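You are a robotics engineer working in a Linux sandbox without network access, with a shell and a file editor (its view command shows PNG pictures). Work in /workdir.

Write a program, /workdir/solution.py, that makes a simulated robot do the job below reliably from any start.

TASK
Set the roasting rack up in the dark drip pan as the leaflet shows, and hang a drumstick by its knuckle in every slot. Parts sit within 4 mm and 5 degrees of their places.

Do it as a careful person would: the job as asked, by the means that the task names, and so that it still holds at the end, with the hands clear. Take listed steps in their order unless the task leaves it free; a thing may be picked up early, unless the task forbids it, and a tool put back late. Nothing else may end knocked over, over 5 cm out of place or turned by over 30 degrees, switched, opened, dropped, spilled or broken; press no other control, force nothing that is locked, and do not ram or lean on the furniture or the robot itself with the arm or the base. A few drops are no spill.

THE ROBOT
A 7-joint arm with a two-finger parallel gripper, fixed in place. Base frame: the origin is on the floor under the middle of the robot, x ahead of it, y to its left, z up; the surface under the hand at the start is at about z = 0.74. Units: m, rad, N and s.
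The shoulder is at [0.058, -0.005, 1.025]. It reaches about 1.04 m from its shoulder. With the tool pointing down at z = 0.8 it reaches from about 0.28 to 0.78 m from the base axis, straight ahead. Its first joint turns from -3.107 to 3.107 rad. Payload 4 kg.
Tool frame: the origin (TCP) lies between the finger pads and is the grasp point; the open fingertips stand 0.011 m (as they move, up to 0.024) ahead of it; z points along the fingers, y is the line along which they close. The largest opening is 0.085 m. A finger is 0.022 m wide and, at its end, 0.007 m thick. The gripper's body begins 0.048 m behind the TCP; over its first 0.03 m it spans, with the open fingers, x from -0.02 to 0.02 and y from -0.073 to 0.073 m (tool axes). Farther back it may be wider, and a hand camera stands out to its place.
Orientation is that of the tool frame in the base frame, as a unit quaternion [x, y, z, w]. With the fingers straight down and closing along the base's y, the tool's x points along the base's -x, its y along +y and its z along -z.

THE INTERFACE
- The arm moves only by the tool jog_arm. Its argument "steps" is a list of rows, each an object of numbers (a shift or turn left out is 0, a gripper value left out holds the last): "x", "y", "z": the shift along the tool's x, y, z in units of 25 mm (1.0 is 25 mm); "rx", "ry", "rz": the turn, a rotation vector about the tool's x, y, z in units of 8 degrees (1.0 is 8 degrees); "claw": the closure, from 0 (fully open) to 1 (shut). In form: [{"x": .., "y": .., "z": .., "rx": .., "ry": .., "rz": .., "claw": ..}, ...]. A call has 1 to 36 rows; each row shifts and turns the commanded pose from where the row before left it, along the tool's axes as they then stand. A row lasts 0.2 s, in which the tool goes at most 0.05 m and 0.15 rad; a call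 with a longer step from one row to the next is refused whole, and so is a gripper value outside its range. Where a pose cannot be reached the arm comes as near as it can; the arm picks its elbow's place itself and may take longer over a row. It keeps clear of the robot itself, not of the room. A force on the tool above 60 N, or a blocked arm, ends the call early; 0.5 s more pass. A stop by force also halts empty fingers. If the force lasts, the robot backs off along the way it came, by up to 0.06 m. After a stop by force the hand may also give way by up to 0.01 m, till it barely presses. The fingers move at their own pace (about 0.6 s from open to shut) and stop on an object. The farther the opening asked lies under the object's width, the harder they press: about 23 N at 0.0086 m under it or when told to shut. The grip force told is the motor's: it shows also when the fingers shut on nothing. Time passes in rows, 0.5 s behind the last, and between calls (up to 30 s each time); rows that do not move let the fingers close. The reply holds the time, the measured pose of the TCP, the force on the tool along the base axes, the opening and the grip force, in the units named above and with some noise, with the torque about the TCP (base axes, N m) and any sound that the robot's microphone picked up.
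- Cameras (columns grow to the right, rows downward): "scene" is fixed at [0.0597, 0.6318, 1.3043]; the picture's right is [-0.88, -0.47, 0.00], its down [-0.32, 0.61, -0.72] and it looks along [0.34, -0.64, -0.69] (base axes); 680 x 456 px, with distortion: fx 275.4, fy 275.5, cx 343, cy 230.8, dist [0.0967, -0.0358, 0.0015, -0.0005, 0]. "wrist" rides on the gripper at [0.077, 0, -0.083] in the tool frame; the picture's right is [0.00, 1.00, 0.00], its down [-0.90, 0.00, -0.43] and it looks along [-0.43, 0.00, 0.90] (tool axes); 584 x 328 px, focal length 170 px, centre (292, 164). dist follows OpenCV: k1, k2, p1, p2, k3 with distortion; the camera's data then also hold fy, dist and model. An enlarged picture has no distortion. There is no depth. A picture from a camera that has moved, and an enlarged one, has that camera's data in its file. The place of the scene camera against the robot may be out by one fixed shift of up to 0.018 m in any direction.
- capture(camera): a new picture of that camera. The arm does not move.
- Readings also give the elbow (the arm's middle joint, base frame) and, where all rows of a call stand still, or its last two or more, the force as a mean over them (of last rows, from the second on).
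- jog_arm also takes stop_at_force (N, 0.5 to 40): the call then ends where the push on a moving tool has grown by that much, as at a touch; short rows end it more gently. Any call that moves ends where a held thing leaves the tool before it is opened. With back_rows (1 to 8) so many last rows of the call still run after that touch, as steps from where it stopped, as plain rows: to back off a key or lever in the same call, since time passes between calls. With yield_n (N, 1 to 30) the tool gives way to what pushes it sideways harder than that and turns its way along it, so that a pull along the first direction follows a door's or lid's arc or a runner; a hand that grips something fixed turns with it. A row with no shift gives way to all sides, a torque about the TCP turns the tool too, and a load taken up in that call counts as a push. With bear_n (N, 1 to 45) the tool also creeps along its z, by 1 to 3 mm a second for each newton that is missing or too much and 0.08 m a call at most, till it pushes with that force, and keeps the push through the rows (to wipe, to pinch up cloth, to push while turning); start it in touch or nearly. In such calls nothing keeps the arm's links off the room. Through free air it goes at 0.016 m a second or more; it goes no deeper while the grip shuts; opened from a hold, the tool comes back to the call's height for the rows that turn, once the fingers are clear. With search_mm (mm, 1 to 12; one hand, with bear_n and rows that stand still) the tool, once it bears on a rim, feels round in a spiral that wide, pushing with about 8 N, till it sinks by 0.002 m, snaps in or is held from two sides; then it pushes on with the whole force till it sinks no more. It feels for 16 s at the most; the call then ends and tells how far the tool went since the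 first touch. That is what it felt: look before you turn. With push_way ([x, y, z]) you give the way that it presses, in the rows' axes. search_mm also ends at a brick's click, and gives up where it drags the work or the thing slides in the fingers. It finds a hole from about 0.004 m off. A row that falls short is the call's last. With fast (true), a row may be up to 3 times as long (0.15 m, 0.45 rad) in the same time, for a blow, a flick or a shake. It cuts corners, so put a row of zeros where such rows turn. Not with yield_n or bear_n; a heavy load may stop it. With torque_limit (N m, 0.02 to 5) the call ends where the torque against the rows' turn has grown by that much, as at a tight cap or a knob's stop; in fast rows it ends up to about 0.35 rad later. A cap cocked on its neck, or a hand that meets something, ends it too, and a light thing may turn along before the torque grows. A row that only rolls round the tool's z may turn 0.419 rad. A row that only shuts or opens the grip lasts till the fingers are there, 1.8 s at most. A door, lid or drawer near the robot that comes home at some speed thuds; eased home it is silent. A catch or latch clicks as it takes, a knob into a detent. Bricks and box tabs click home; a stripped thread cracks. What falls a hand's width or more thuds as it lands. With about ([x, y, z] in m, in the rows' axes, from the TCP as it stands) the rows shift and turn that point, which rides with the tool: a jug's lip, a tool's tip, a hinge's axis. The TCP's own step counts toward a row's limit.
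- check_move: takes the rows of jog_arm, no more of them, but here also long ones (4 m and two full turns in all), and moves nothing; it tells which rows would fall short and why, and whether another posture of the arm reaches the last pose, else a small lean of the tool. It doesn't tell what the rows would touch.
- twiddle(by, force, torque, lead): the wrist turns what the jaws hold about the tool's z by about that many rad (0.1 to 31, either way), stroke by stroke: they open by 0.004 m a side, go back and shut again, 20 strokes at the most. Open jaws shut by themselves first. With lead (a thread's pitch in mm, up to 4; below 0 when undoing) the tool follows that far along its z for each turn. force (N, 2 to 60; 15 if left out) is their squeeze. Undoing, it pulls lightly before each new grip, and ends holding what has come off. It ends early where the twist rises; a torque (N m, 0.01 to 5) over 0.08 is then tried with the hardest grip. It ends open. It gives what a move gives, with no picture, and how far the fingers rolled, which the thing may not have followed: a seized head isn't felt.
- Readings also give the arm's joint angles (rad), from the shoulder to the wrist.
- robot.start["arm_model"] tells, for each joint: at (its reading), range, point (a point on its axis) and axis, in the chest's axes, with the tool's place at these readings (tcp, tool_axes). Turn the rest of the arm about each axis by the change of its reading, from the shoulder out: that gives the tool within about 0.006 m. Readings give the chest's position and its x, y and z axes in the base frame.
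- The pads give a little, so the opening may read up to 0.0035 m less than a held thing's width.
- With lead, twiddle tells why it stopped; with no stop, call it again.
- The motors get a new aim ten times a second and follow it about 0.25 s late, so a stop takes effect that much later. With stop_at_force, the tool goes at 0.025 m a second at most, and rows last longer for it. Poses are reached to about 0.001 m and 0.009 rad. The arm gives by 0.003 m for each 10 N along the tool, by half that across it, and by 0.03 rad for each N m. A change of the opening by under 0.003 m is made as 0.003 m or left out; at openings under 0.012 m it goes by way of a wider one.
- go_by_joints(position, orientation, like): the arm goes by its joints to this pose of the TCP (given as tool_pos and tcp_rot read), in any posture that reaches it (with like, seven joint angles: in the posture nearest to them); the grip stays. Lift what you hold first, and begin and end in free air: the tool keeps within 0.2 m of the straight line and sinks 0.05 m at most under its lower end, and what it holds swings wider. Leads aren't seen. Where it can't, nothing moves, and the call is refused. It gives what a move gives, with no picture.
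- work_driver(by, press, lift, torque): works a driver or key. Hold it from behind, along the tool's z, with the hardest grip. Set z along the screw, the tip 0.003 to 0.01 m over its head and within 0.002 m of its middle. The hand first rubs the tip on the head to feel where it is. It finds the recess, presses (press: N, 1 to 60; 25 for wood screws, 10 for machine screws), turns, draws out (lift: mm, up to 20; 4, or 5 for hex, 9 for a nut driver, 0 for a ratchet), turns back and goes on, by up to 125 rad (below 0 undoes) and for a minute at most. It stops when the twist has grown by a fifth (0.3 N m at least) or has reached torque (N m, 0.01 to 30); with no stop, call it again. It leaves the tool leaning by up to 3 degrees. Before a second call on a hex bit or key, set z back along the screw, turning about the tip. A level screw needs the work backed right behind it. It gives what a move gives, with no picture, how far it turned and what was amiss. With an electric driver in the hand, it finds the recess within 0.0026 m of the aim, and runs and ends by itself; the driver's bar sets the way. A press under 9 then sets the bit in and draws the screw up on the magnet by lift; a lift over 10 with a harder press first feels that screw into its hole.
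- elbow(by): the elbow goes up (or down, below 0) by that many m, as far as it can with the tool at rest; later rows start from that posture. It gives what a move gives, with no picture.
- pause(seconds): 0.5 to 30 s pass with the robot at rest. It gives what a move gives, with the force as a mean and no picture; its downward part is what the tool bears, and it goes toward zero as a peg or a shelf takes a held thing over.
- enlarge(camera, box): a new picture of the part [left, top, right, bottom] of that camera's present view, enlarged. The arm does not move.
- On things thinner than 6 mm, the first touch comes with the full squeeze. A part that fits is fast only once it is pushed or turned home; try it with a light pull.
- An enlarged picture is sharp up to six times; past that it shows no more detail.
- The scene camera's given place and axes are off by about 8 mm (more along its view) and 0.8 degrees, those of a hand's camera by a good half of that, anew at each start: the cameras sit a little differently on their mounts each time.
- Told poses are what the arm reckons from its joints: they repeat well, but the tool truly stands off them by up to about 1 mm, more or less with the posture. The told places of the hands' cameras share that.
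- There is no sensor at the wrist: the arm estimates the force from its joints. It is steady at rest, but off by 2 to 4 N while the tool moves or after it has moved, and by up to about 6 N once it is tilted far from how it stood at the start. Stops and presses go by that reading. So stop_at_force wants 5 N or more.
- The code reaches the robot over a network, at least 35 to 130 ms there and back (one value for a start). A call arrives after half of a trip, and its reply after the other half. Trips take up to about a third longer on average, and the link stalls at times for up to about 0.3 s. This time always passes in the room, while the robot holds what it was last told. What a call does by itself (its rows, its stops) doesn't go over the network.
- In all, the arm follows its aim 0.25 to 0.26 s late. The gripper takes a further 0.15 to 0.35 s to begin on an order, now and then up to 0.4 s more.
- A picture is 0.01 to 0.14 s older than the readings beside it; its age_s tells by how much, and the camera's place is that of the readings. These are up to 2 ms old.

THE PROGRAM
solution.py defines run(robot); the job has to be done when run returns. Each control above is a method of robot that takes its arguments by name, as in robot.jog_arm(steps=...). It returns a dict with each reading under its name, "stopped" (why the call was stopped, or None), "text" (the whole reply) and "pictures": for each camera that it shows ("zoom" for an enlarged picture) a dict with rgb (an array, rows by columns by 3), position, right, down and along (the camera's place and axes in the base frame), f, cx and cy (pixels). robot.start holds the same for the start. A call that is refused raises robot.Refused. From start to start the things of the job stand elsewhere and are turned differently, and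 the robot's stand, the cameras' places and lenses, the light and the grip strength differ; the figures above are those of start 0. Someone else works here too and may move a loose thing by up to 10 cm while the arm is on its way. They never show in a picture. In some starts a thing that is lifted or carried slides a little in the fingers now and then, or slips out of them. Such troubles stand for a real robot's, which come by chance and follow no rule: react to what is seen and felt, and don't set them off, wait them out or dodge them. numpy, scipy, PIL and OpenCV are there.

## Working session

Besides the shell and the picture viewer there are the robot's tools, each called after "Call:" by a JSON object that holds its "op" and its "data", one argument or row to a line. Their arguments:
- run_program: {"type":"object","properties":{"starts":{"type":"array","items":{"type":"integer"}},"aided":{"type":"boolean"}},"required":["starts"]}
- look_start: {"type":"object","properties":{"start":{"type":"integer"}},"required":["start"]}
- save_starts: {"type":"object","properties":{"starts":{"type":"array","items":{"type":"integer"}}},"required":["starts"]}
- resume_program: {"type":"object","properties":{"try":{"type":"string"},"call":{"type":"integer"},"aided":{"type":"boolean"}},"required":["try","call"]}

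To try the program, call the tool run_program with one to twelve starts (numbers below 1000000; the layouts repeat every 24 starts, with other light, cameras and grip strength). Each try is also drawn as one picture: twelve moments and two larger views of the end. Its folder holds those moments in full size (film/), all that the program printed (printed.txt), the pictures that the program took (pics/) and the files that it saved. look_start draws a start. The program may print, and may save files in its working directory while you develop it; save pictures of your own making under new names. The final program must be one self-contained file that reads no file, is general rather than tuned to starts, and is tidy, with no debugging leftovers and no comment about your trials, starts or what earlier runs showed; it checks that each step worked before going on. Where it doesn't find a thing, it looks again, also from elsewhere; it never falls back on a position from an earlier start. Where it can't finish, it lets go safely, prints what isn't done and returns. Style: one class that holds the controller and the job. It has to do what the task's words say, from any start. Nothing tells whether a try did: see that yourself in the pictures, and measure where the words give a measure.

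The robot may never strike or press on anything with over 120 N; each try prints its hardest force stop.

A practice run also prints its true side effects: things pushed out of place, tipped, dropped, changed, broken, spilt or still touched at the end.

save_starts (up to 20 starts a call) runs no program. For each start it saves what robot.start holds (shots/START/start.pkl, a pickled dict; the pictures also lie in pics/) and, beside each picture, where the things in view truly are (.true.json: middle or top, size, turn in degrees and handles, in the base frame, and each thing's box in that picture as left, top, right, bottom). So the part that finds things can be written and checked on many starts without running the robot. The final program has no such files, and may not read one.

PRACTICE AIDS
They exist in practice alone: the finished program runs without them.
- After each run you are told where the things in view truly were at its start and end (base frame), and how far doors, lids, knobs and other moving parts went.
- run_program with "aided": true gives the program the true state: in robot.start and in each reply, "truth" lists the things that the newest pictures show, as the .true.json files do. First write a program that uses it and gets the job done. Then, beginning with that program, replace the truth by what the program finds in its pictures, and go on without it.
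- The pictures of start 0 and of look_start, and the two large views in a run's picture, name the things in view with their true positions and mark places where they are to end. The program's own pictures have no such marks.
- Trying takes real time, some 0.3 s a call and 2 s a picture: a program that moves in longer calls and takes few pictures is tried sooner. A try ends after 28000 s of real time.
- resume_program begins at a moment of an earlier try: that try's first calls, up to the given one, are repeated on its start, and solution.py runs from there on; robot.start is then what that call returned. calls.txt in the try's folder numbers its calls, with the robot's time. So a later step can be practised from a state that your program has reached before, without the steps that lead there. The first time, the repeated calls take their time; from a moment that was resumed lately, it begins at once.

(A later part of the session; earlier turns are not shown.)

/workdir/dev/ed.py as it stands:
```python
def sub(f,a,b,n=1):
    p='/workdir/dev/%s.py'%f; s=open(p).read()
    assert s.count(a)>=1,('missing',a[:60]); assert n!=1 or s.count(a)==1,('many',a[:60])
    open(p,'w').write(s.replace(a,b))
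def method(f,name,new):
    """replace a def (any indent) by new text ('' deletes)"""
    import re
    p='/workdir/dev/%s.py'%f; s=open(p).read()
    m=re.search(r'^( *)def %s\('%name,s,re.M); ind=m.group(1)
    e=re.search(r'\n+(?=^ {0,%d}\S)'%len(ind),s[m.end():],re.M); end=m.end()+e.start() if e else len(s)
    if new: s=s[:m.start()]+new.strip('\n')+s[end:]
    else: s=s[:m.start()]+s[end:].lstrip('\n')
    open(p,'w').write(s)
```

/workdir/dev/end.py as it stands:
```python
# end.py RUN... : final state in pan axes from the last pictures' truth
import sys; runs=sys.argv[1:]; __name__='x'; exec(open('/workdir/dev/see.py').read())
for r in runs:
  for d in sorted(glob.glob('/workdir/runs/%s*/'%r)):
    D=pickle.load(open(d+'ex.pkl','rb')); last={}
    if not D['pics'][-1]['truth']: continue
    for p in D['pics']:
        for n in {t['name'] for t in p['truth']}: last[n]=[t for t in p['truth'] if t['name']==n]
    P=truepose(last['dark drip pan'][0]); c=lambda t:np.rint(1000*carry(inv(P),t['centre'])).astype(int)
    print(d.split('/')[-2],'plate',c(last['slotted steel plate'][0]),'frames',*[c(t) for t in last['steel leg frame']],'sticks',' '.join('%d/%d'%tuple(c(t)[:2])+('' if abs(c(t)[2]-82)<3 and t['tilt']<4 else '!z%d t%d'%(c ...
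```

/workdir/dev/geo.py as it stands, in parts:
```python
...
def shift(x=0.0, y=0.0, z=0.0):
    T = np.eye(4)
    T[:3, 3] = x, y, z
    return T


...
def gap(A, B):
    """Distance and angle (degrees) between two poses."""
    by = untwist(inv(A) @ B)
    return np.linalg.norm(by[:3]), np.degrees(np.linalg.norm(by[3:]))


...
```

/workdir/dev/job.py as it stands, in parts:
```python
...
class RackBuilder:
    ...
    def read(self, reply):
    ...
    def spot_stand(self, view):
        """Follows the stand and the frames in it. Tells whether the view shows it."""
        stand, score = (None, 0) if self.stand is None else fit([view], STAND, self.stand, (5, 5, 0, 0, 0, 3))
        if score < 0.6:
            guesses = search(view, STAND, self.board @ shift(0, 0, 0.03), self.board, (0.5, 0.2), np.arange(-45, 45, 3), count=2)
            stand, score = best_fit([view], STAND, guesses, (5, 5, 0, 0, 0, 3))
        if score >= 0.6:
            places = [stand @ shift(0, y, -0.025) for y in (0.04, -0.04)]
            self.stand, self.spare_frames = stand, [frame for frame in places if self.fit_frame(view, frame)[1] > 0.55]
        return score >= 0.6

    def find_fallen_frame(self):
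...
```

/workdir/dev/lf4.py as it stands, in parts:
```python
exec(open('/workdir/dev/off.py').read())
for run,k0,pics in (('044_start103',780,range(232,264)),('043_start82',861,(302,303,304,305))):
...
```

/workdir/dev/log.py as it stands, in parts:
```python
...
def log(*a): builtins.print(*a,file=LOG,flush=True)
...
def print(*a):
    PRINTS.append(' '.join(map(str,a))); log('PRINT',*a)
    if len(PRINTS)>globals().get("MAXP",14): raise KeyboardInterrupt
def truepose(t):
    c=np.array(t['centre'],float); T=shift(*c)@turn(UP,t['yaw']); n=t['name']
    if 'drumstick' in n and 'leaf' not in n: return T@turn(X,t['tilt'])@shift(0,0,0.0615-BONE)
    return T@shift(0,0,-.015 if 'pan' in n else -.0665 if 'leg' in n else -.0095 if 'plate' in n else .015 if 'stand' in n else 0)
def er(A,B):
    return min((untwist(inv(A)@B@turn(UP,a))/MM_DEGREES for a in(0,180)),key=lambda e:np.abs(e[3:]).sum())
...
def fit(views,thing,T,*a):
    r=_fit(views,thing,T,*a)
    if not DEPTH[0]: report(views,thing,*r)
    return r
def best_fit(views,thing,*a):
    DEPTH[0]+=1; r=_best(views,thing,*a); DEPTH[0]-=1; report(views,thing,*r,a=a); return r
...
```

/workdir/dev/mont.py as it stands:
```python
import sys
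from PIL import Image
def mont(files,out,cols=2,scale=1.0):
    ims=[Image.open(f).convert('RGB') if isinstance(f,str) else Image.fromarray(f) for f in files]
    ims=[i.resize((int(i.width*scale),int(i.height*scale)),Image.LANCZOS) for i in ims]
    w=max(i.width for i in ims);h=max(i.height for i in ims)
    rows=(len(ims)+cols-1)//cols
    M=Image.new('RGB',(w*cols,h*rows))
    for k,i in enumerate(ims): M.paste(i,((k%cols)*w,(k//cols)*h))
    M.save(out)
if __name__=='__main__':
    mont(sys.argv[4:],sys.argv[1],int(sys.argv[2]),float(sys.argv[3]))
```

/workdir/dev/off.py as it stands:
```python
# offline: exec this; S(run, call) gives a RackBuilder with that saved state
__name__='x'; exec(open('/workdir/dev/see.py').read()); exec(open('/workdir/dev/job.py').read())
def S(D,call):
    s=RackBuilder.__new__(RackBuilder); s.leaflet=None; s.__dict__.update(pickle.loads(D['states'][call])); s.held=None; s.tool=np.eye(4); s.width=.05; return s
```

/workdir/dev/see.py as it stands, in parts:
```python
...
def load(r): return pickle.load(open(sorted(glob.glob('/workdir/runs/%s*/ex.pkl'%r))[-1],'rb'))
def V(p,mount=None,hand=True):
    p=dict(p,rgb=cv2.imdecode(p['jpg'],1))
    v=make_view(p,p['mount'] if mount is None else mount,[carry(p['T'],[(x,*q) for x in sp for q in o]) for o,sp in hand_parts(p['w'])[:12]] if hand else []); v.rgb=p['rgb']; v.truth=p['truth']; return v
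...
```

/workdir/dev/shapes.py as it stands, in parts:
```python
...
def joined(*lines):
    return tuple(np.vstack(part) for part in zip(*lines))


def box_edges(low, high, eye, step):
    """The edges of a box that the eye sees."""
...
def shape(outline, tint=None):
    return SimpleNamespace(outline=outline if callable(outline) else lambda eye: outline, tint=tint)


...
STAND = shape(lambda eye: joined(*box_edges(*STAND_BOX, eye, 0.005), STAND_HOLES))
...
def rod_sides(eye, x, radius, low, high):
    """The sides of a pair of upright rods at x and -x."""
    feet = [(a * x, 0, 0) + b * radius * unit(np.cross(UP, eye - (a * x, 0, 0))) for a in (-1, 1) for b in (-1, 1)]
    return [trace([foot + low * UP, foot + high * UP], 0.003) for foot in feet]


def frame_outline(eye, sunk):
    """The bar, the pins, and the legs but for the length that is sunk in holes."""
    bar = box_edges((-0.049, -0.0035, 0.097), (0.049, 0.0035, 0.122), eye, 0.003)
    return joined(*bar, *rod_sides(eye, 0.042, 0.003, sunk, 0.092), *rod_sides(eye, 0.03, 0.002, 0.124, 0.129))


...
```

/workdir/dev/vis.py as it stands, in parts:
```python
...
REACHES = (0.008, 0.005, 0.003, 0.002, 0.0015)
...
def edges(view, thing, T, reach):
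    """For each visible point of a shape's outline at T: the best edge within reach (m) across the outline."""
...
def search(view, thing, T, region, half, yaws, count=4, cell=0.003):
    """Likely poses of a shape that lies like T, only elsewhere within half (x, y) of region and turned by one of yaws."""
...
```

```bash
cd /workdir && sed -n '/set_frame \[-1/,$p' runs/046_start123/log.txt | cut -c1-130 | head -70; grep -B16 -A12 "didn't close" runs/046_start120/log.txt | cut -c1-130; python dev/end.py 046
```

```text
set_frame [-1.0] t=140 call=63
pick_frame [-1.0] t=140 call=63
    fit 20 STAND spot_stand 0.82 [ 2.4  0.6 -0.2  0.   0.  -0.4] 
    fit 20 FRAME fit_frame 0.82 [ 1.8  2.5 -0.7  1.7 -0.  -0.5] 
    fit 20 FRAME fit_frame 0.31 [  1.4 -77.7  -0.7  -0.9   0.   -0.4] 
    BELIEF stand [-23. -20.]
    hold 0 [322.  49.   5.]
    fit 21 STAND spot_stand 0.13 [-19.  -15.6  -0.2   0.    0.   10.3] 
    fit 21 STAND spot_stand 0.11 [ -57.3 -227.8   -0.2    0.     0.   -31.5] 
PRINT Trouble with the near frame: the frame isn't where it was
recover [] t=152 call=68
    fit 22 RIM spot_pan 0.93 [ 0.7  1.5  0.   0.   0.  -0.1] 
    fit 22 RIM spot_pan 4.00 [ 0.4  1.2  0.   0.   0.  -0.1] 
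    fit 22 FRAME fit_frame 0.62 [ 0.9  1.6  0.5  0.  -0.   0. ] 
    fit 22 FRAME fit_frame 0.34 [   0.6 -242.5    0.5    2.7   -0.    -0. ] 
set_frame [-1.0] t=156 call=70
pick_frame [-1.0] t=156 call=70
    fit 23 STAND spot_stand 0.15 [-20.4 -18.6  -0.2   0.    0.    8.7] 
    fit 23 STAND spot_stand 0.83 [ 2.5  0.5 -0.2  0.   0.  -0.4] 
    fit 23 FRAME fit_frame 0.85 [ 1.9  2.3 -0.7  1.7 -0.  -0.4] 
    fit 23 FRAME fit_frame 0.32 [  1.5 -77.8  -0.7  -0.9   0.   -0.3] 
    hold 1 [352.  69.   5.]
    fit 24 STAND spot_stand 0.57 [ 3.1  0.4 -0.2  0.   0.   0. ] 
    fit 24 STAND spot_stand 0.16 [ -39.3 -227.3   -0.2    0.     0.    40.5] 
PRINT Trouble with the near frame: the frame isn't where it was
recover [] t=169 call=76
    fit 25 RIM spot_pan 0.90 [ 0.8  1.5  0.   0.   0.  -0. ] 
    fit 25 RIM spot_pan 4.00 [ 0.4  1.   0.   0.   0.  -0.1] 
    fit 25 FRAME fit_frame 0.69 [ 0.9  1.2  0.5 -0.   0.  -0. ] 
    fit 25 FRAME fit_frame 0.36 [   0.7 -242.7    0.5    2.4   -0.     0. ] 
set_frame [-1.0] t=174 call=79
pick_frame [-1.0] t=174 call=79
    fit 26 STAND spot_stand 0.82 [ 2.3  0.6 -0.2  0.   0.  -0.3] 
    fit 26 FRAME fit_frame 0.85 [ 1.7  2.5 -0.7  1.7 -0.  -0.3] 
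    fit 26 FRAME fit_frame 0.28 [  1.5 -77.3  -0.7   2.9  -0.   -0.3] 
    hold 1 [352.  69.   5.]
    fit 27 STAND spot_stand 0.57 [ 3.1  0.5 -0.2  0.   0.  -0.1] 
    fit 27 STAND spot_stand 0.17 [ -41.6 -227.7   -0.2    0.     0.    39.3] 
PRINT Trouble with the near frame: the frame isn't where it was
recover [] t=187 call=85
    fit 28 RIM spot_pan 0.90 [ 0.8  1.5  0.   0.   0.  -0. ] 
    fit 28 RIM spot_pan 4.00 [0.5 1.1 0.  0.  0.  0. ] 
    fit 28 FRAME fit_frame 0.63 [ 0.9  1.2  0.5 -0.8 -0.   0. ] 
    fit 28 FRAME fit_frame 0.36 [   0.6 -242.6    0.5    2.7   -0.     0.1] 
set_frame [-1.0] t=192 call=88
pick_frame [-1.0] t=192 call=88
    fit 29 STAND spot_stand 0.80 [ 2.4  0.5 -0.2  0.   0.  -0.3] 
    fit 29 FRAME fit_frame 0.85 [ 1.7  2.3 -0.7  1.7 -0.  -0.3] 
    fit 29 FRAME fit_frame 0.29 [  1.4 -77.8  -0.7  -0.9   0.   -0.2] 
    hold 1 [352.  69.   5.]
    fit 30 STAND spot_stand 0.58 [ 3.2  0.3 -0.2  0.   0.   0. ] 
    fit 30 STAND spot_stand 0.15 [ -37.8 -228.2   -0.2    0.     0.    41.7] 
PRINT Trouble with the near frame: the frame isn't where it was
recover [] t=204 call=94
    fit 31 RIM spot_pan 0.92 [ 0.6  1.6  0.   0.   0.  -0. ] 
    fit 31 RIM spot_pan 4.00 [ 0.2  1.2  0.   0.   0.  -0.1] 
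    fit 31 FRAME fit_frame 0.67 [ 0.7  1.5  0.5  0.  -0.   0. ] 
    fit 31 FRAME fit_frame 0.37 [   0.5 -242.5    0.5    2.6   -0.     0. ] 
set_frame [-1.0] t=209 call=97
pick_frame [-1.0] t=209 call=97
    fit 32 STAND spot_stand 0.81 [ 2.4  0.8 -0.2  0.   0.  -0.3] 
    fit 32 FRAME fit_frame 0.84 [ 1.8  2.7 -0.7  1.8 -0.  -0.4] 
    fit 32 FRAME fit_frame 0.28 [  1.4 -77.4  -0.7  -0.8   0.   -0.3] 
    hold 1 [352.  70.   5.]
    fit 33 STAND spot_stand 0.58 [ 3.2  0.2 -0.2  0.   0.   0. ] 
    fit 33 STAND spot_stand 0.17 [ -41.1 -227.9   -0.2    0.     0.    37.6] 
PRINT Trouble with the near frame: the frame isn't where it was
PRINT Not done: the near frame and all that follows it.
END t=222 calls=103 pics=34 real=335 cpu=37
    STOP 196.4 stopped in row 7: the force on the tool changed by as much as was asked; the commanded pose now lies on the row's l
    fit 33 PLATE measure_plate 0.92 [-1.2  0.5  0.   0.3 -0.   0.5] 
centre_plate [] t=199 call=103
    fit 35 PLATE check_plate 0.94 [-0.7 -0.   0.2  0.1  0.1  0.4] 
    fit 35 RIM check_plate 0.86 [-1.1 -0.1  0.   0.   0.   0.4] 
    plate off [ 0.5  1.4  0.7  0.1  0.1 -0. ]
nudge [0.022, 0.008] t=225 call=112
    pinch w 12.1 F 18.4
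    fit 37 PLATE check_plate 0.92 [-1.1 -0.2  0.2  0.1  0.2  0.2] 
    fit 37 RIM check_plate 0.84 [-1.2 -0.2  0.   0.   0.   0.5] 
    plate off [-0.6  0.7  0.7  0.1  0.2 -0.3]
hang [-1.0, 0.084] t=267 call=129
    pick [-204.  112.   20.] handy lean 11 spare 9.0
    BELIEF stick [-47.   5.]
    pick [-161.   65.   20.] shank lean 23 spare 2.3
    sticks 38 8 true 8 [1, 1, 0, 62, 1, 2, 2, 2]
PRINT Trouble with a drumstick: the fingers didn't close on it
recover [] t=294 call=141
    fit 39 PLATE follow_plate 0.96 [-1.2 -0.1  0.4  0.   0.   0.3] 
    knuckles
hang [-1.0, 0.084] t=312 call=157
    sticks 48 8 true 8 [1, 2, 2, 2, 1, 1, 1, 1]
    pick [-206.  112.   20.] handy lean 10 spare 9.2
    sticks 49 8 true 8 [2, 1, 1, 1, 1, 1, 1, 1]
    took w 42.8 F 26.1
    fit 50 STICK measure_stick 0.83 [ 0.1 -0.8 -1.6  2.5  0.6  0.1] 
    inhand [ 0.5 -1.8  0.9 -1.5  0.4  0.4]
    plan tilt 16 roll -10 m 0.30
    fit 51 STICK measure_stick 0.99 [ 0.9  0.3  0.9 -0.8 -2.4  1.4] 
046_start120 plate [ -1   1 138] frames [   1 -123   70] [ -1 123  70] sticks -36/85 -36/29 -36/-28 -37/-83 36/85 36/29 36/-28 36/-84
046_start121 plate [  0   0 138] frames [   1 -122   70] [ -1 121  70] sticks -36/83 -35/27 -34/-29 -36/-85 35/84 35/27 36/-28 36/-84
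046_start122 plate [  1   1 138] frames [   0 -122   70] [  1 122  70] sticks -36/85 -34/29 -35/-27 -35/-83 38/85 37/30 37/-26 39/-83
046_start123 plate [-445  -23   12] frames [ -1 122  70] [350  68  72] sticks -187/113!z18 t96 -190/33!z18 t96 -189/-37!z18 t96 -195/-111!z18 t96 195/109!z18 t96 195/38!z18 t96 188/-40!z18 t96 196/-110!z18 t96
046_start124 plate [  0  -1 138] frames [   1 -122   70] [ -1 122  70] sticks -36/84 -37/28 -36/-28 -37/-86 37/84 35/27 36/-29 35/-84
```

```bash
cd /workdir && cat > dev/aud.py <<'EOF'
import glob,re,sys,collections,numpy as np
S=collections.defaultdict(list)
for f in sorted(glob.glob('/workdir/runs/*/log.txt')):
    r=f.split('/')[-2]
    if int(r[:3])<int(sys.argv[1]): continue
    ctx=''; prev=''
    for l in open(f):
        if not l.startswith(' '): ctx=l.split()[0]
        m=re.match(r'\s+fit (\S+) (\S+) (\S+) (\S+) \[([^\]]*)\]',l)
        if m:
            e=np.array(m[5].split(),float)
            if len(e)==6:
                good=np.abs(e[:3]).max()<(12 if m[2]=='STICK' else 5) and (np.abs(e[3:]).max()<5 or m[2] in('STICK','KNUCKLE'))
                S[m[2],m[3],('near' if prev.startswith('    hold') else ctx)].append((float(m[4]),good,r,m[1]))
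        prev=l
for k,v in sorted(S.items()):
    g=sorted(x for x in v if x[1]); b=sorted((x for x in v if not x[1]),reverse=True)
    if len(g)<8: continue
    print(k,len(g),'good pct',np.percentile([x[0] for x in g],[0,1,5,50]).round(2),[(x[2][:3]+':'+x[2][9:],x[3]) for x in g[:2]],'| bad',len(b),[x[0] for x in b[:5]])
EOF
python dev/aud.py 29; python dev/see.py 046_start123 2 1.3 24 23 
```

```text
('FRAME', 'fit_frame', 'pick_frame') 369 good pct [0.36 0.46 0.64 0.77] [('046:123', '13'), ('037:59', '10')] | bad 263 [0.58, 0.52, 0.52, 0.49, 0.46]
('FRAME', 'fit_frame', 'recover') 28 good pct [0.55 0.56 0.6  0.67] [('041:97', '28'), ('041:97', '17')] | bad 46 [0.46, 0.38, 0.38, 0.37, 0.37]
('FRAME', 'fit_frame', 'seat_frame') 242 good pct [0.54 0.56 0.59 0.68] [('042:101', '18'), ('031:50', '18')] | bad 90 [0.53, 0.5, 0.49, 0.47, 0.46]
('FRAME_END', 'measure_frame', 'INJECT') 14 good pct [0.77 0.78 0.8  0.92] [('040:104', '23'), ('040:104', '19')] | bad 25 [1.0, 0.97, 0.96, 0.95, 0.94]
('FRAME_END', 'measure_frame', 'seat_frame') 126 good pct [0.75 0.76 0.8  0.9 ] [('042:101', '29'), ('043:98', '23')] | bad 25 [0.97, 0.92, 0.84, 0.77, 0.74]
('FRAME_FEET', 'measure_frame', 'seat_frame') 22 good pct [0.67 0.67 0.67 0.81] [('042:81', '67'), ('044:75', '14')] | bad 0 []
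('KNUCKLE', 'find_knuckle', 'centre_plate') 222 good pct [0.41 0.43 0.46 0.86] [('037:51', '141'), ('037:57', '116')] | bad 1 [0.35]
('KNUCKLE', 'find_knuckle', 'nudge') 463 good pct [0.42 0.57 0.65 0.86] [('031:48', '128'), ('029:32', '45')] | bad 0 []
('KNUCKLE', 'find_knuckle', 'put_down') 68 good pct [0.41 0.42 0.45 0.78] [('037:76', '197'), ('037:76', '203')] | bad 8 [0.46, 0.4, 0.38, 0.37, 0.37]
('KNUCKLE', 'find_knuckle', 'recover') 75 good pct [0.43 0.46 0.48 0.84] [('037:76', '240'), ('037:72', '124')] | bad 3 [0.45, 0.4, 0.4]
('KNUCKLE', 'find_knuckle', 'set_knuckle') 508 good pct [0.56 0.61 0.7  0.92] [('029:32', '63'), ('029:58', '31')] | bad 2 [0.4, 0.36]
('KNUCKLE', 'see_knuckle', 'centre_plate') 137 good pct [0.59 0.6  0.64 0.95] [('039:79', '186'), ('039:75', '644')] | bad 0 []
('KNUCKLE', 'see_knuckle', 'nudge') 253 good pct [0.69 0.74 0.89 1.  ] [('046:122', '139'), ('044:107', '374')] | bad 0 []
('KNUCKLE', 'see_knuckle', 'put_down') 141 good pct [0.49 0.6  0.65 0.95] [('039:75', '168'), ('039:79', '146')] | bad 12 [0.38, 0.38, 0.37, 0.37, 0.37]
('KNUCKLE', 'see_knuckle', 'recover') 783 good pct [0.38 0.43 0.58 0.92] [('043:75', '477'), ('043:75', '524')] | bad 29 [0.45, 0.4, 0.39, 0.39, 0.38]
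('KNUCKLE', 'see_knuckle', 'set_knuckle') 377 good pct [0.89 0.89 0.92 1.  ] [('038:76', '97'), ('039:75', '321')] | bad 0 []
('PLATE', 'check_plate', 'centre_plate') 93 good pct [0.57 0.61 0.65 0.77] [('046:122', '133'), ('037:59', '115')] | bad 0 []
('PLATE', 'check_plate', 'nudge') 29 good pct [0.6  0.61 0.64 0.74] [('046:122', '137'), ('046:122', '135')] | bad 0 []
('PLATE', 'follow_plate', 'centre_plate') 39 good pct [0.87 0.87 0.88 0.91] [('043:102', '247'), ('037:57', '114')] | bad 0 []
('PLATE', 'follow_plate', 'hang') 356 good pct [0.53 0.56 0.59 0.77] [('031:50', '54'), ('031:50', '54')] | bad 9 [0.55, 0.47, 0.46, 0.41, 0.41]
('PLATE', 'follow_plate', 'nudge') 531 good pct [0.85 0.87 0.9  0.96] [('037:59', '102'), ('039:83', '185')] | bad 0 []
('PLATE', 'follow_plate', 'put_down') 58 good pct [0.88 0.89 0.89 0.94] [('039:83', '102'), ('038:76', '82')] | bad 0 []
('PLATE', 'follow_plate', 'recover') 245 good pct [0.66 0.69 0.9  0.94] [('038:76', '15'), ('038:76', '11')] | bad 96 [0.43, 0.42, 0.41, 0.39, 0.38]
('PLATE', 'follow_plate', 'set_knuckle') 705 good pct [0.83 0.86 0.89 0.96] [('029:49', '131'), ('037:59', '108')] | bad 0 []
('PLATE', 'measure_plate', 'seat_plate') 126 good pct [0.91 0.91 0.92 0.97] [('029:32', '21'), ('037:59', '23')] | bad 4 [0.96, 0.95, 0.95, 0.94]
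('PLATE', 'spot_plate', 'pick_plate') 164 good pct [0.85 0.86 0.87 0.95] [('037:56', '19'), ('037:56', '19')] | bad 20 [0.99, 0.99, 0.99, 0.99, 0.98]
('RIM', 'check_plate', 'centre_plate') 93 good pct [0.6  0.63 0.72 0.89] [('039:75', '642'), ('044:106', '25')] | bad 0 []
('RIM', 'check_plate', 'nudge') 29 good pct [0.62 0.64 0.71 0.91] [('044:106', '27'), ('046:122', '135')] | bad 0 []
('RIM', 'hold_over_pan', 'seat_frame') 169 good pct [0.6  0.66 0.7  0.83] [('041:97', '40'), ('041:104', '32')] | bad 8 [0.51, 0.3, 0.26, 0.23, 0.2]
('RIM', 'search_pan', 'survey') 30 good pct [0.5  0.5  0.5  0.84] [('029:53', '0'), ('037:76', '0')] | bad 36 [1.0, 1.0, 0.99, 0.99, 0.99]
('RIM', 'spot_pan', 'recover') 72 good pct [0.72 0.72 0.8  2.48] [('041:104', '33'), ('041:104', '35')] | bad 22 [3.0, 3.0, 3.0, 2.0, 2.0]
('RIM', 'spot_pan', 'seat_frame') 339 good pct [0.66 0.79 0.86 3.  ] [('037:72', '31'), ('039:75', '13')] | bad 17 [0.49, 0.2, 0.19, 0.19, 0.18]
('RIM', 'survey', 'survey') 155 good pct [ 2.    2.54  4.   20.  ] [('037:73', '1'), ('043:98', '1')] | bad 27 [4.0, 4.0, 4.0, 4.0, 4.0]
('STAND', 'spot_stand', 'near') 119 good pct [0.57 0.57 0.64 0.88] [('046:123', '24'), ('046:123', '27')] | bad 10 [0.26, 0.17, 0.16, 0.14, 0.13]
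('STAND', 'spot_stand', 'pick_frame') 202 good pct [0.59 0.72 0.78 0.86] [('046:123', '10'), ('031:50', '9')] | bad 23 [0.47, 0.34, 0.27, 0.25, 0.21]
('STICK', 'measure_stick', 'hang') 1087 good pct [0.53 0.68 0.81 0.93] [('043:82', '81'), ('037:74', '59')] | bad 12 [0.89, 0.85, 0.84, 0.8, 0.79]
```

View /workdir/m1.png

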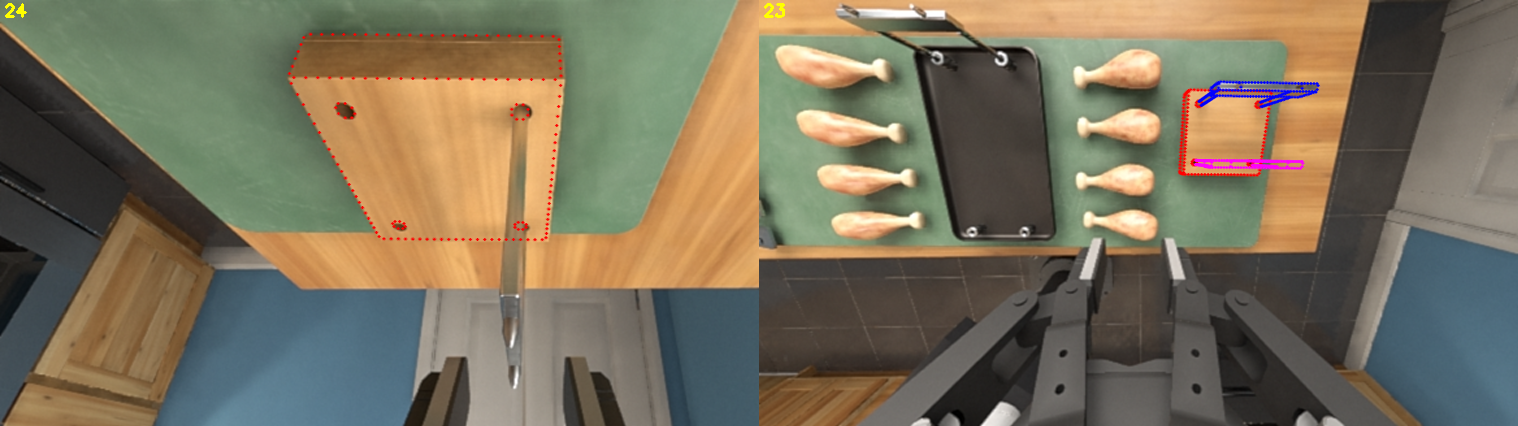

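```bash
cd /workdir && sed -n '1,/set_frame \[-1/p' runs/046_start123/log.txt | cut -c1-130 | head -70; grep -h -A1 "^    hold" runs/0[34]*/log.txt | grep -v "^--" | paste - - | awk '$0~/STAND/{for(i=1;i<=NF;i++) if($i=="spot_stand") print $2, $(i+1)}' | sort -k2 -n | head -30 | tr '\n' ';'
```

```text
survey [] t=0 call=0
    fit - RIM search_pan 0.61 [561.3 354.6 752. ] 
    fit 0 RIM search_pan 0.87 [-4.1 -2.8  0.   0.   0.  -0.6] 
    fit 1 RIM survey 4.00 [-3.7 -1.2 -0.2  0.   0.  -0.6] [-0.   1.1 -6.2 -0.   0.1  0. ]
    fit 7 RIM survey 20.00 [ 0.6  1.2 -0.2  0.   0.  -0.1] [ 2.3 -0.1 -6.5  0.1  0.5 -0.4]
    fit 7 RIM survey 20.00 [ 0.8  1.2 -0.2  0.   0.  -0.1] [-0.4  0.1  0.2  0.   0.1  0. ]
    sticks 3 4 true 8 [428, 416, 423, 421, 1, 1, 2, 2]
    sticks 8 8 true 8 [2, 1, 2, 2, 1, 1, 2, 2]
set_frame [1.0] t=30 call=16
pick_frame [1.0] t=30 call=16
    fit 9 STAND spot_stand 0.78 [ 2.4  0.5 -0.2  0.   0.  -0.1] 
    fit 9 FRAME fit_frame 0.78 [ 1.4  2.4 -0.7  1.9 -0.  -0.1] 
    fit 9 FRAME fit_frame 0.72 [ 2.2  2.1 -0.7  2.2 -0.  -0. ] 
    BELIEF stand [  9. -50.]
    hold 4 [364. -61.   5.]
    fit 10 STAND spot_stand 0.17 [ 12.6 -51.4  -0.2   0.    0.    3.6] 
    fit 10 STAND spot_stand 0.59 [ 1.2 -3.2 -0.2  0.   0.  -0.1] 
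PRINT Trouble with the far frame: the frame isn't where it was
recover [] t=51 call=22
    fit 11 RIM spot_pan 0.94 [ 0.6  1.4 -0.2  0.   0.  -0. ] 
    fit 11 RIM spot_pan 4.00 [ 0.3  1.2 -0.2  0.   0.  -0.1] 
    fit 11 FRAME fit_frame 0.11 [-350.    55.5   -1.7    1.9   -0.    -0.1] 
    fit 11 FRAME fit_frame 0.37 [-349.9 -108.6   -1.7    2.4   -0.     0.1] 
set_frame [1.0] t=58 call=25
pick_frame [1.0] t=58 call=25
    fit 12 STAND spot_stand 0.17 [ 10.7 -50.1  -0.2   0.    0.    7.7] 
    fit 12 STAND spot_stand 0.78 [ 2.5  0.9 -0.2  0.   0.  -0.1] 
    fit 12 FRAME fit_frame 0.86 [ 1.7  2.7 -0.7  1.8  0.  -0.2] 
    fit 12 FRAME fit_frame 0.80 [ 2.2  2.5 -0.7  2.1 -0.  -0. ] 
    hold 4 [352. -10.   5.]
    fit 13 STAND spot_stand 0.70 [ 0.6 -0.7 -0.2  0.   0.   0.1] 
    fit 13 FRAME fit_frame 0.36 [-0.2  1.2 -0.7  2.1  0.   0.1] 
    fit 13 FRAME fit_frame 0.65 [ 0.   1.  -0.7 -1.  -0.   0.2] 
    took w 23.7 F 37.0
seat_frame [1.0] t=84 call=35
    BELIEF pan [  9. -16.]
    fit 14 RIM hold_over_pan 0.51 [  3.2 -15.2  -0.2   0.    0.    0.2] 
    REFUSED go_by_joints it found no way there; nothing moved [0.09, 1.19, -0.61, 1.99, -2.78, 1.32, 2.07] [0.02, 1.3, -0.25, 1.59
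    fit 15 RIM spot_pan 0.49 [  0.9 -11.5  -0.2   0.    0.   -0.2] 
    fit 15 RIM search_pan 0.72 [ 1.   1.4  0.   0.   0.  -0.2] 
    fit 15 RIM spot_pan 4.00 [ 0.6  1.1  0.   0.   0.  -0. ] 
    fit 16 RIM spot_pan 0.82 [-0.   1.4  0.   0.   0.  -0.1] 
    fit 16 RIM spot_pan 4.00 [ 0.2  1.3  0.   0.   0.  -0. ] 
    fit 16 FRAME fit_frame 0.24 [ -33.8  -75.5 -185.5   -0.3    0.1  -35. ] 
    fit 16 FRAME fit_frame 0.50 [ 105.7  124.3 -185.5    1.    -0.3  -35.1] 
    fit 17 RIM hold_over_pan 0.97 [1.4 2.1 0.  0.  0.  0.3] 
    fit 18 FRAME_FEET measure_frame 0.88 [ 1.2  1.1  1.3 -0.1 -0.2 -0.1] 
    touch seat_frame 1.0 False [-2.4, 0.5, 10.3]
    fit 19 RIM spot_pan 0.87 [ 0.5  1.3  0.   0.   0.  -0. ] 
    fit 19 RIM spot_pan 4.00 [ 0.1  0.9  0.   0.   0.  -0.1] 
    fit 19 FRAME fit_frame 0.61 [ 0.6  1.1  0.5 -0.1  0.  -0.1] 
    fit 19 FRAME fit_frame 0.33 [   0.3 -242.8    0.5    2.7   -0.    -0. ] 
set_frame [-1.0] t=140 call=63
0 0.05;0 0.05;0 0.06;0 0.12;0 0.13;0 0.13;1 0.14;0 0.16;4 0.17;0 0.26;1 0.57;1 0.57;1 0.58;1 0.58;0 0.63;4 0.63;4 0.64;4 0.65;4 0.70;4 0.73;0 0.77;4 0.79;0 0.80;4 0.81;0 0.85;0 0.85;0 0.85;0 0.85;0 0.85;0 0.85;
```

```bash
cd /workdir && cat > dev/sc.py <<'EOF'
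exec(open('/workdir/dev/off.py').read())
D=load('046_start123')
for k in (24,19):
  for j,n,T,sc in D['fits']:
    if j==k and sc>.5 and sc<=1:
        v=V(D['pics'][k]); e=edges(v,globals()[n],T,.0015); print(k,n,sc,v.f,'weight',e.weight.mean(),'inl',(np.abs(e.offset)<1.6*np.maximum(.0015*e.per_metre/4,.6)).mean())
        if n!='RIM': print(np.c_[e.points*1000,e.weight,e.offset][::4].round(1))
EOF
python dev/sc.py | head -100
```

```text
24 STAND 0.5683675 294.1 weight 0.64314634 inl 0.5849056603773585
[[-55.  -57.5   0.    1.    0.2]
 [-35.  -57.5   0.    1.    0.3]
 [-15.  -57.5   0.    1.    0.3]
 [  5.  -57.5   0.    1.    0.4]
 [ 25.  -57.5   0.    1.    0.4]
 [ 45.  -57.5   0.    1.    0.3]
 [-50.   57.5   0.    0.   -3. ]
 [-30.   57.5   0.    0.   -3. ]
 [-10.   57.5   0.    0.   -3. ]
 [ 10.   57.5   0.    0.   -3. ]
 [ 30.   57.5   0.    0.   -3. ]
 [ 50.   57.5   0.    0.   -3. ]
 [-57.5 -45.  -30.    1.    0.3]
 [-57.5 -25.  -30.    1.    0.3]
 [-57.5  -5.  -30.    1.    0.2]
 [-57.5  15.  -30.    1.   -0.1]
 [-57.5  35.  -30.    1.    0.2]
 [-57.5  55.  -30.    1.   -0. ]
 [-57.5 -40.    0.    1.   -0.4]
 [-57.5 -20.    0.    1.   -0.8]
 [-57.5   0.    0.    1.    0. ]
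 [-57.5  20.    0.    1.   -0.3]
 [-57.5  40.    0.    1.   -0.4]
 [ 57.5 -55.    0.    0.   -3. ]
 [ 57.5 -35.    0.    0.2   1.3]
 [ 57.5 -15.    0.    0.   -3. ]
 [ 57.5   5.    0.    0.   -3. ]
 [ 57.5  25.    0.    1.    1.5]
 [ 57.5  45.    0.    0.   -3. ]
 [-57.5 -57.5 -22.5   1.   -0.1]
 [-57.5 -57.5  -2.5   1.   -0.1]
 [-57.5  57.5 -12.5   0.   -3. ]
 [-40.5 -36.3   0.    1.    0.1]
 [-43.5 -43.7   0.    1.   -0.1]
 [-40.5  43.7   0.    1.   -0.7]
 [-43.5  36.3   0.    1.   -1.5]
 [ 43.5 -36.3   0.    1.    0.8]
 [ 40.5 -43.7   0.    1.   -1.2]
 [ 43.5  43.7   0.    0.   -3. ]
 [ 40.5  36.3   0.    0.    1. ]]
19 RIM 0.8671328671328671 295.3 weight 0.9020979020979021 inl 0.8671328671328671
19 RIM 0.8601398601398601 295.3 weight 0.9020979020979021 inl 0.8671328671328671
19 FRAME 0.6148101 295.3 weight 0.9113516 inl 0.615
[[-47.5  -3.5  97.    1.   -1.5]
 [-35.2  -3.5  97.    1.   -1.3]
 [-23.   -3.5  97.    1.   -1.6]
 [-10.7  -3.5  97.    1.   -1.5]
 [  1.5  -3.5  97.    1.   -1.4]
 [ 13.8  -3.5  97.    0.   -3. ]
 [ 26.   -3.5  97.    0.   -3. ]
 [ 38.3  -3.5  97.    0.   -3. ]
 [-47.5  -3.5 122.    1.    0.5]
 [-35.2  -3.5 122.    1.    0.2]
 [-23.   -3.5 122.    1.   -0.6]
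 [-10.7  -3.5 122.    1.   -0. ]
 [  1.5  -3.5 122.    1.   -0.5]
 [ 13.8  -3.5 122.    1.   -0.2]
 [ 26.   -3.5 122.    1.   -0.7]
 [ 38.3  -3.5 122.    1.   -0.2]
 [-47.5   3.5 122.    1.    1.6]
 [-35.2   3.5 122.    1.    1.2]
 [-23.    3.5 122.    1.    1.2]
 [-10.7   3.5 122.    1.    1.5]
 [  1.5   3.5 122.    1.    0.8]
 [ 13.8   3.5 122.    1.    1. ]
 [ 26.    3.5 122.    1.    1.2]
 [ 38.3   3.5 122.    1.    0.5]
 [-49.   -1.8 122.    1.    1.1]
 [-49.   -3.5  98.6   1.    1.2]
 [-49.   -3.5 111.1   1.    0.6]
 [ 49.   -3.5  98.6   0.   -3. ]
 [ 49.   -3.5 111.1   1.   -1.3]
 [-44.8  -1.   31.6   1.   -0.1]
 [-44.8  -1.   43.9   1.    1.1]
 [-44.8  -1.   56.4   1.    0.1]
 [-44.8  -1.   68.8   1.   -0.4]
 [-44.8  -1.   81.2   1.   -0.4]
 [-39.2   1.   31.6   1.   -0.3]
 [-39.2   1.   43.9   1.   -0.6]
 [-39.2   1.   56.4   1.   -0. ]
 [-39.2   1.   68.8   1.   -0.3]
 [-39.2   1.   81.2   1.   -0.4]
 [ 39.2   1.   31.6   1.   -0.1]
 [ 39.2   1.   43.9   1.    0.6]
 [ 39.2   1.   56.4   1.   -0. ]
 [ 39.2   1.   68.8   1.   -0. ]
 [ 39.2   1.   81.2   1.    0. ]
 [ 44.8  -1.   31.6   1.    0.9]
 [ 44.8  -1.   43.9   1.   -0.2]
 [ 44.8  -1.   56.4   1.    0.1]
 [ 44.8  -1.   68.8   1.    0.2]
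 [ 44.8  -1.   81.2   1.    0.1]
 [-31.9  -0.5 126.5   1.   -1.7]]
```

```bash
cd /workdir && cat > dev/sc.py <<'EOF'
exec(open('/workdir/dev/off.py').read())
import glob
C=[];ST=[]
for r in sorted(glob.glob('/workdir/runs/04[2346]_*')+glob.glob('/workdir/runs/03[79]_*')):
    D=load(r.split('/')[-1]); P=D['pics']
    for k,n,T,sc in D['fits']:
        if k>75 or n not in('FRAME','STAND'): continue
        p=P[k]; ts=[truepose(t) for t in p['truth'] or [] if t['name']==('steel leg frame' if n=='FRAME' else 'frame stand')]
        d=min(ts,key=lambda A:gap(A,T)[0]) if ts else None
        (C if n=='FRAME' else ST).append((r[-12:],k,p,T,sc,d))
pickle.dump((C,ST),open('/tmp/C.pkl','wb')); print(len(C),len(ST))
EOF
python dev/sc.py; cat > dev/sc2.py <<'EOF'
exec(open('/workdir/dev/off.py').read())
C,ST=pickle.load(open('/tmp/C.pkl','rb'))
G=[(V(c[2]),c[3],c[2]['who'],c[3][2,3]) for c in C if c[5] is not None and gap(c[3],c[5])[0]<.005 and c[2]['who']=='views'][::3]
print(len(G))
def mk(t,lo,hi,x=.049):
    def o(eye):
        bar=box_edges((-x,-t,lo),(x,t,hi),eye,.003)
        return joined(*bar,*rod_sides(eye,.042,.003,.03,.092),*rod_sides(eye,.03,.002,.124,.129))
    return shape(o)
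for t,lo,hi in [(3.5,97,122),(3,97,122),(2.5,97,122),(4,97,122),(3.5,98,122),(3.5,99,122),(3.5,97,121),(3.5,97,123),(3,98,121),(3,99,121),(2.5,99,121),(2.5,98,121),(3,100,122),(3,100,120)]:
    sh=mk(t/1e3,lo/1e3,hi/1e3); R=np.array([(fit([v],sh,T,(.7,.7,0,1.5,0,.3),REACHES[3:])[1],z<.7565) for v,T,w,z in G])
    print(t,lo,hi,'pan',np.percentile(R[R[:,1]>0,0],[0,10,50]),'stand',np.percentile(R[R[:,1]==0,0],[0,10,50]))
EOF
python dev/sc2.py
```

```text
650 237
102
3.5 97 122 pan [0.54 0.59 0.67] stand [0.68 0.72 0.77]
3 97 122 pan [0.54 0.73 0.77] stand [0.67 0.72 0.79]
2.5 97 122 pan [0.73 0.75 0.81] stand [0.66 0.69 0.74]
4 97 122 pan [0.49 0.56 0.61] stand [0.6  0.67 0.73]
3.5 98 122 pan [0.61 0.68 0.73] stand [0.68 0.72 0.78]
3.5 99 122 pan [0.65 0.71 0.75] stand [0.69 0.73 0.78]
3.5 97 121 pan [0.63 0.7  0.73] stand [0.69 0.72 0.78]
3.5 97 123 pan [0.51 0.54 0.62] stand [0.66 0.7  0.76]
3 98 121 pan [0.71 0.74 0.89] stand [0.68 0.72 0.8 ]
3 99 121 pan [0.69 0.78 0.9 ] stand [0.68 0.73 0.8 ]
2.5 99 121 pan [0.61 0.67 0.72] stand [0.65 0.69 0.76]
2.5 98 121 pan [0.62 0.73 0.77] stand [0.65 0.69 0.77]
3 100 122 pan [0.57 0.74 0.87] stand [0.69 0.73 0.79]
3 100 120 pan [0.64 0.73 0.75] stand [0.68 0.74 0.81]
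```

```bash
cd /workdir && cat > dev/sc2.py <<'EOF'
exec(open('/workdir/dev/off.py').read())
C,ST=pickle.load(open('/tmp/C.pkl','rb'))
G=[(V(c[2]),c[3],c[5]) for c in C if c[5] is not None and gap(c[3],c[5])[0]<.005 and c[2]['who']=='views'][::2]
B=[(V(c[2]),c[3]) for c in C if (c[5] is None or gap(c[3],c[5])[0]>.03) and c[2]['who']=='views' and c[4]>.3][::2]
print(len(G),len(B))
def mk(t,lo,hi,x,leg):
    def o(eye):
        bar=box_edges((-x,-t,lo),(x,t,hi),eye,.003)
        return joined(*bar,*rod_sides(eye,.042,leg,.03,.092),*rod_sides(eye,.03,.002,.124,.129))
    return shape(o)
for a in [(3.5,97,122,49,3),(3,99,121,49,3),(3,98.5,121.5,49,3),(3,99,121.5,49,3),(3,99,122,49,3),(2.8,99,121.5,49,3),(3.2,99,121,49,3),(3,99,121.5,48,3),(3,99,121.5,47,3),(3,99,121.5,48,2.7),(3,99,121.5,48,3.3)]:
    sh=mk(*np.array(a)/1e3); F=[fit([v],sh,T,(.7,.7,0,1.5,0,.3),REACHES[2:]) for v,T,w in G]; R=np.array([(f[1],g[1][2,3]<.7565) for f,g in zip(F,G)])
    Q=np.array([(fit([v],sh,T,(.7,.7,0,1.5,0,.3),REACHES[2:])[1],T[2,3]<.7565) for v,T in B])
    print(a,'pan',np.percentile(R[R[:,1]>0,0],[0,10,50]),np.sort(Q[Q[:,1]>0,0])[-3:],'stand',np.percentile(R[R[:,1]==0,0],[0,10,50]),np.sort(Q[Q[:,1]==0,0])[-3:])
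for sp in((5,5,0,0,0,3),(5,5,2,0,0,3)):
  for who in('views','pick_frame'):
    R=[]
    for r,k,p,T,sc,d in ST:
        if d is None or gap(T,d)[0]>.008 or p['who']!=who: continue
        A,s1=fit([V(p)],STAND,T,sp); R.append([s1,*er(d,A)[[0,1,2,5]]])
    print(sp,who,len(R)); print(np.percentile(R,[0,5,50,95,100],axis=0).T)
EOF
python dev/sc2.py
```

```text
152 49
(3.5, 97, 122, 49, 3) pan [0.54 0.57 0.66] [0.38 0.44 0.47] stand [0.65 0.72 0.79] [0.39 0.39 0.41]
(3, 99, 121, 49, 3) pan [0.71 0.84 0.9 ] [0.37 0.38 0.44] stand [0.68 0.72 0.81] [0.37 0.38 0.38]
(3, 98.5, 121.5, 49, 3) pan [0.68 0.72 0.88] [0.39 0.39 0.43] stand [0.69 0.72 0.8 ] [0.37 0.37 0.38]
(3, 99, 121.5, 49, 3) pan [0.68 0.76 0.88] [0.37 0.38 0.44] stand [0.68 0.73 0.8 ] [0.37 0.38 0.38]
(3, 99, 122, 49, 3) pan [0.65 0.71 0.87] [0.39 0.4  0.43] stand [0.69 0.72 0.8 ] [0.37 0.37 0.38]
(2.8, 99, 121.5, 49, 3) pan [0.64 0.72 0.86] [0.37 0.38 0.43] stand [0.67 0.72 0.79] [0.38 0.39 0.39]
(3.2, 99, 121, 49, 3) pan [0.74 0.85 0.89] [0.38 0.38 0.44] stand [0.67 0.72 0.79] [0.37 0.37 0.38]
(3, 99, 121.5, 48, 3) pan [0.71 0.81 0.9 ] [0.37 0.37 0.41] stand [0.7  0.73 0.8 ] [0.37 0.38 0.38]
(3, 99, 121.5, 47, 3) pan [0.66 0.78 0.82] [0.36 0.38 0.39] stand [0.69 0.72 0.78] [0.38 0.38 0.39]
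(3, 99, 121.5, 48, 2.7) pan [0.72 0.81 0.9 ] [0.37 0.37 0.43] stand [0.68 0.72 0.79] [0.38 0.38 0.38]
(3, 99, 121.5, 48, 3.3) pan [0.67 0.81 0.9 ] [0.38 0.38 0.42] stand [0.69 0.74 0.8 ] [0.38 0.38 0.38]
(5, 5, 0, 0, 0, 3) views 126
[[ 0.72  0.78  0.86  0.96  0.97]
 [-0.96 -0.68  0.06  2.29  2.55]
 [-1.36 -0.97  0.08  1.51  2.17]
 [-0.23 -0.22  0.03  0.18  0.21]
 [-0.47 -0.36  0.02  0.54  0.71]]
(5, 5, 0, 0, 0, 3) pick_frame 78
[[ 0.57  0.59  0.88  0.94  0.95]
 [-1.83 -0.72  0.12  2.81  3.22]
 [-3.2  -1.22 -0.25  2.05  4.76]
 [-0.23 -0.23  0.01  0.18  0.21]
 [-0.39 -0.28  0.05  0.49  0.58]]
(5, 5, 2, 0, 0, 3) views 126
[[ 0.72  0.78  0.86  0.96  0.97]
 [-1.3  -0.77 -0.04  1.93  2.33]
 [-1.34 -1.06  0.04  1.42  1.84]
 [-0.7  -0.44  0.5   1.07  1.37]
 [-0.43 -0.37  0.02  0.55  0.71]]
(5, 5, 2, 0, 0, 3) pick_frame 78
[[ 0.77  0.8   0.89  0.94  0.95]
 [-2.09 -0.6   0.05  1.57  2.1 ]
 [-1.38 -1.06 -0.19  1.62  2.05]
 [-2.32 -0.43  0.18  2.17  2.64]
 [-0.38 -0.27  0.1   0.5   0.58]]
```

```bash
cd /workdir && python - <<'EOF'
import sys
sys.path.insert(0,'/workdir/dev')
from ed import *
sub('shapes',"box_edges((-0.049, -0.0035, 0.097), (0.049, 0.0035, 0.122), eye, 0.003)","box_edges((-0.048, -0.0031, 0.099), (0.048, 0.0031, 0.1212), eye, 0.003)")
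sub('job','''fit([view], STAND, self.stand, (5, 5, 0, 0, 0, 3))
        if score < 0.6:''','''fit([view], STAND, self.stand, spread)
        if score < 0.65:''')
sub('job','''        stand, score = (None, 0) if self.stand is None''','''        level, spread = self.board @ shift(0, 0, 0.03), (5, 5, 2, 0, 0, 3)
        stand, score = (None, 0) if self.stand is None''')
sub('job','''search(view, STAND, self.board @ shift(0, 0, 0.03), self.board,''','''search(view, STAND, level, self.board,''')
sub('job','''best_fit([view], STAND, guesses, (5, 5, 0, 0, 0, 3))
        if score >= 0.6:
''','''best_fit([view], STAND, guesses, spread)
        if score >= 0.55:
            stand[2, 3] = level[2, 3]
''')
sub('job','''[1] > 0.55]
        return score >= 0.6
''','''[1] > 0.55]
        return score >= 0.55
''')
EOF
grep -h "check_plate" runs/04[346]*/log.txt | awk '{print $3,$5}' | sort -k1,1 -k2,2n | awk '{a[$1]=a[$1]" "$2} END{for(k in a) print k,a[k]}'; grep -n "check_plate" runs/046_start122/log.txt runs/044_start106/log.txt; python dev/see.py 046_start122 2 1.3 132 133 044_start106:24 044_start106:25
```

```text
RIM  0.62 0.63 0.64 0.68 0.71 0.72 0.76 0.77 0.79 0.79 0.83 0.84 0.86 0.87 0.87 0.89 0.89 0.90 0.90 0.90 0.91 0.91 0.91 0.91 0.92 0.92 0.92 0.92 0.92 0.93 0.93 0.94 0.94 0.94 0.98
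PLATE  0.57 0.60 0.62 0.63 0.70 0.70 0.75 0.75 0.75 0.76 0.76 0.77 0.77 0.79 0.79 0.80 0.80 0.85 0.89 0.91 0.91 0.92 0.92 0.94 0.94 0.94 0.95 0.95 0.95 0.95 0.96 0.96 0.96 0.96 0.97
runs/046_start122/log.txt:104:    fit 35 PLATE check_plate 0.85 [ 1.9  0.3  1.6  0.  -0.3  0. ] 
runs/046_start122/log.txt:105:    fit 35 RIM check_plate 0.72 [ 1.5  1.   0.   0.   0.  -0.1] 
runs/046_start122/log.txt:333:    fit 133 PLATE check_plate 0.57 [ 1.1 -0.3  0.9 -0.1 -0.3  0.1] 
runs/046_start122/log.txt:334:    fit 133 RIM check_plate 0.77 [ 1.1 -1.4  0.   0.   0.   0.2] 
runs/046_start122/log.txt:338:    fit 135 PLATE check_plate 0.62 [ 1.8 -0.   1.1 -0.  -0.3 -0.1] 
runs/046_start122/log.txt:339:    fit 135 RIM check_plate 0.68 [ 1.5  1.2  0.   0.   0.  -0.1] 
runs/046_start122/log.txt:343:    fit 137 PLATE check_plate 0.60 [ 1.  -0.2  0.9 -0.1 -0.3 -0. ] 
runs/046_start122/log.txt:344:    fit 137 RIM check_plate 0.76 [ 1.3  1.2  0.   0.   0.  -0.1] 
runs/044_start106/log.txt:59:    fit 25 PLATE check_plate 0.91 [-0.1  0.   1.6  0.1 -0.1 -0. ] 
runs/044_start106/log.txt:60:    fit 25 RIM check_plate 0.63 [ 0.6 -0.1  0.2  0.   0.   0.1] 
runs/044_start106/log.txt:64:    fit 27 PLATE check_plate 0.89 [-0.3 -0.4  1.8  0.1 -0.1 -0. ] 
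runs/044_start106/log.txt:65:    fit 27 RIM check_plate 0.62 [ 0.7  0.1  0.2  0.   0.  -0.1] 
runs/044_start106/log.txt:386:    fit 192 PLATE check_plate 0.70 [-0.4 -0.6  1.5  0.2 -0.  -0. ] 
runs/044_start106/log.txt:387:    fit 192 RIM check_plate 0.71 [ 0.4 -0.1  0.2  0.   0.  -0. ] 
```

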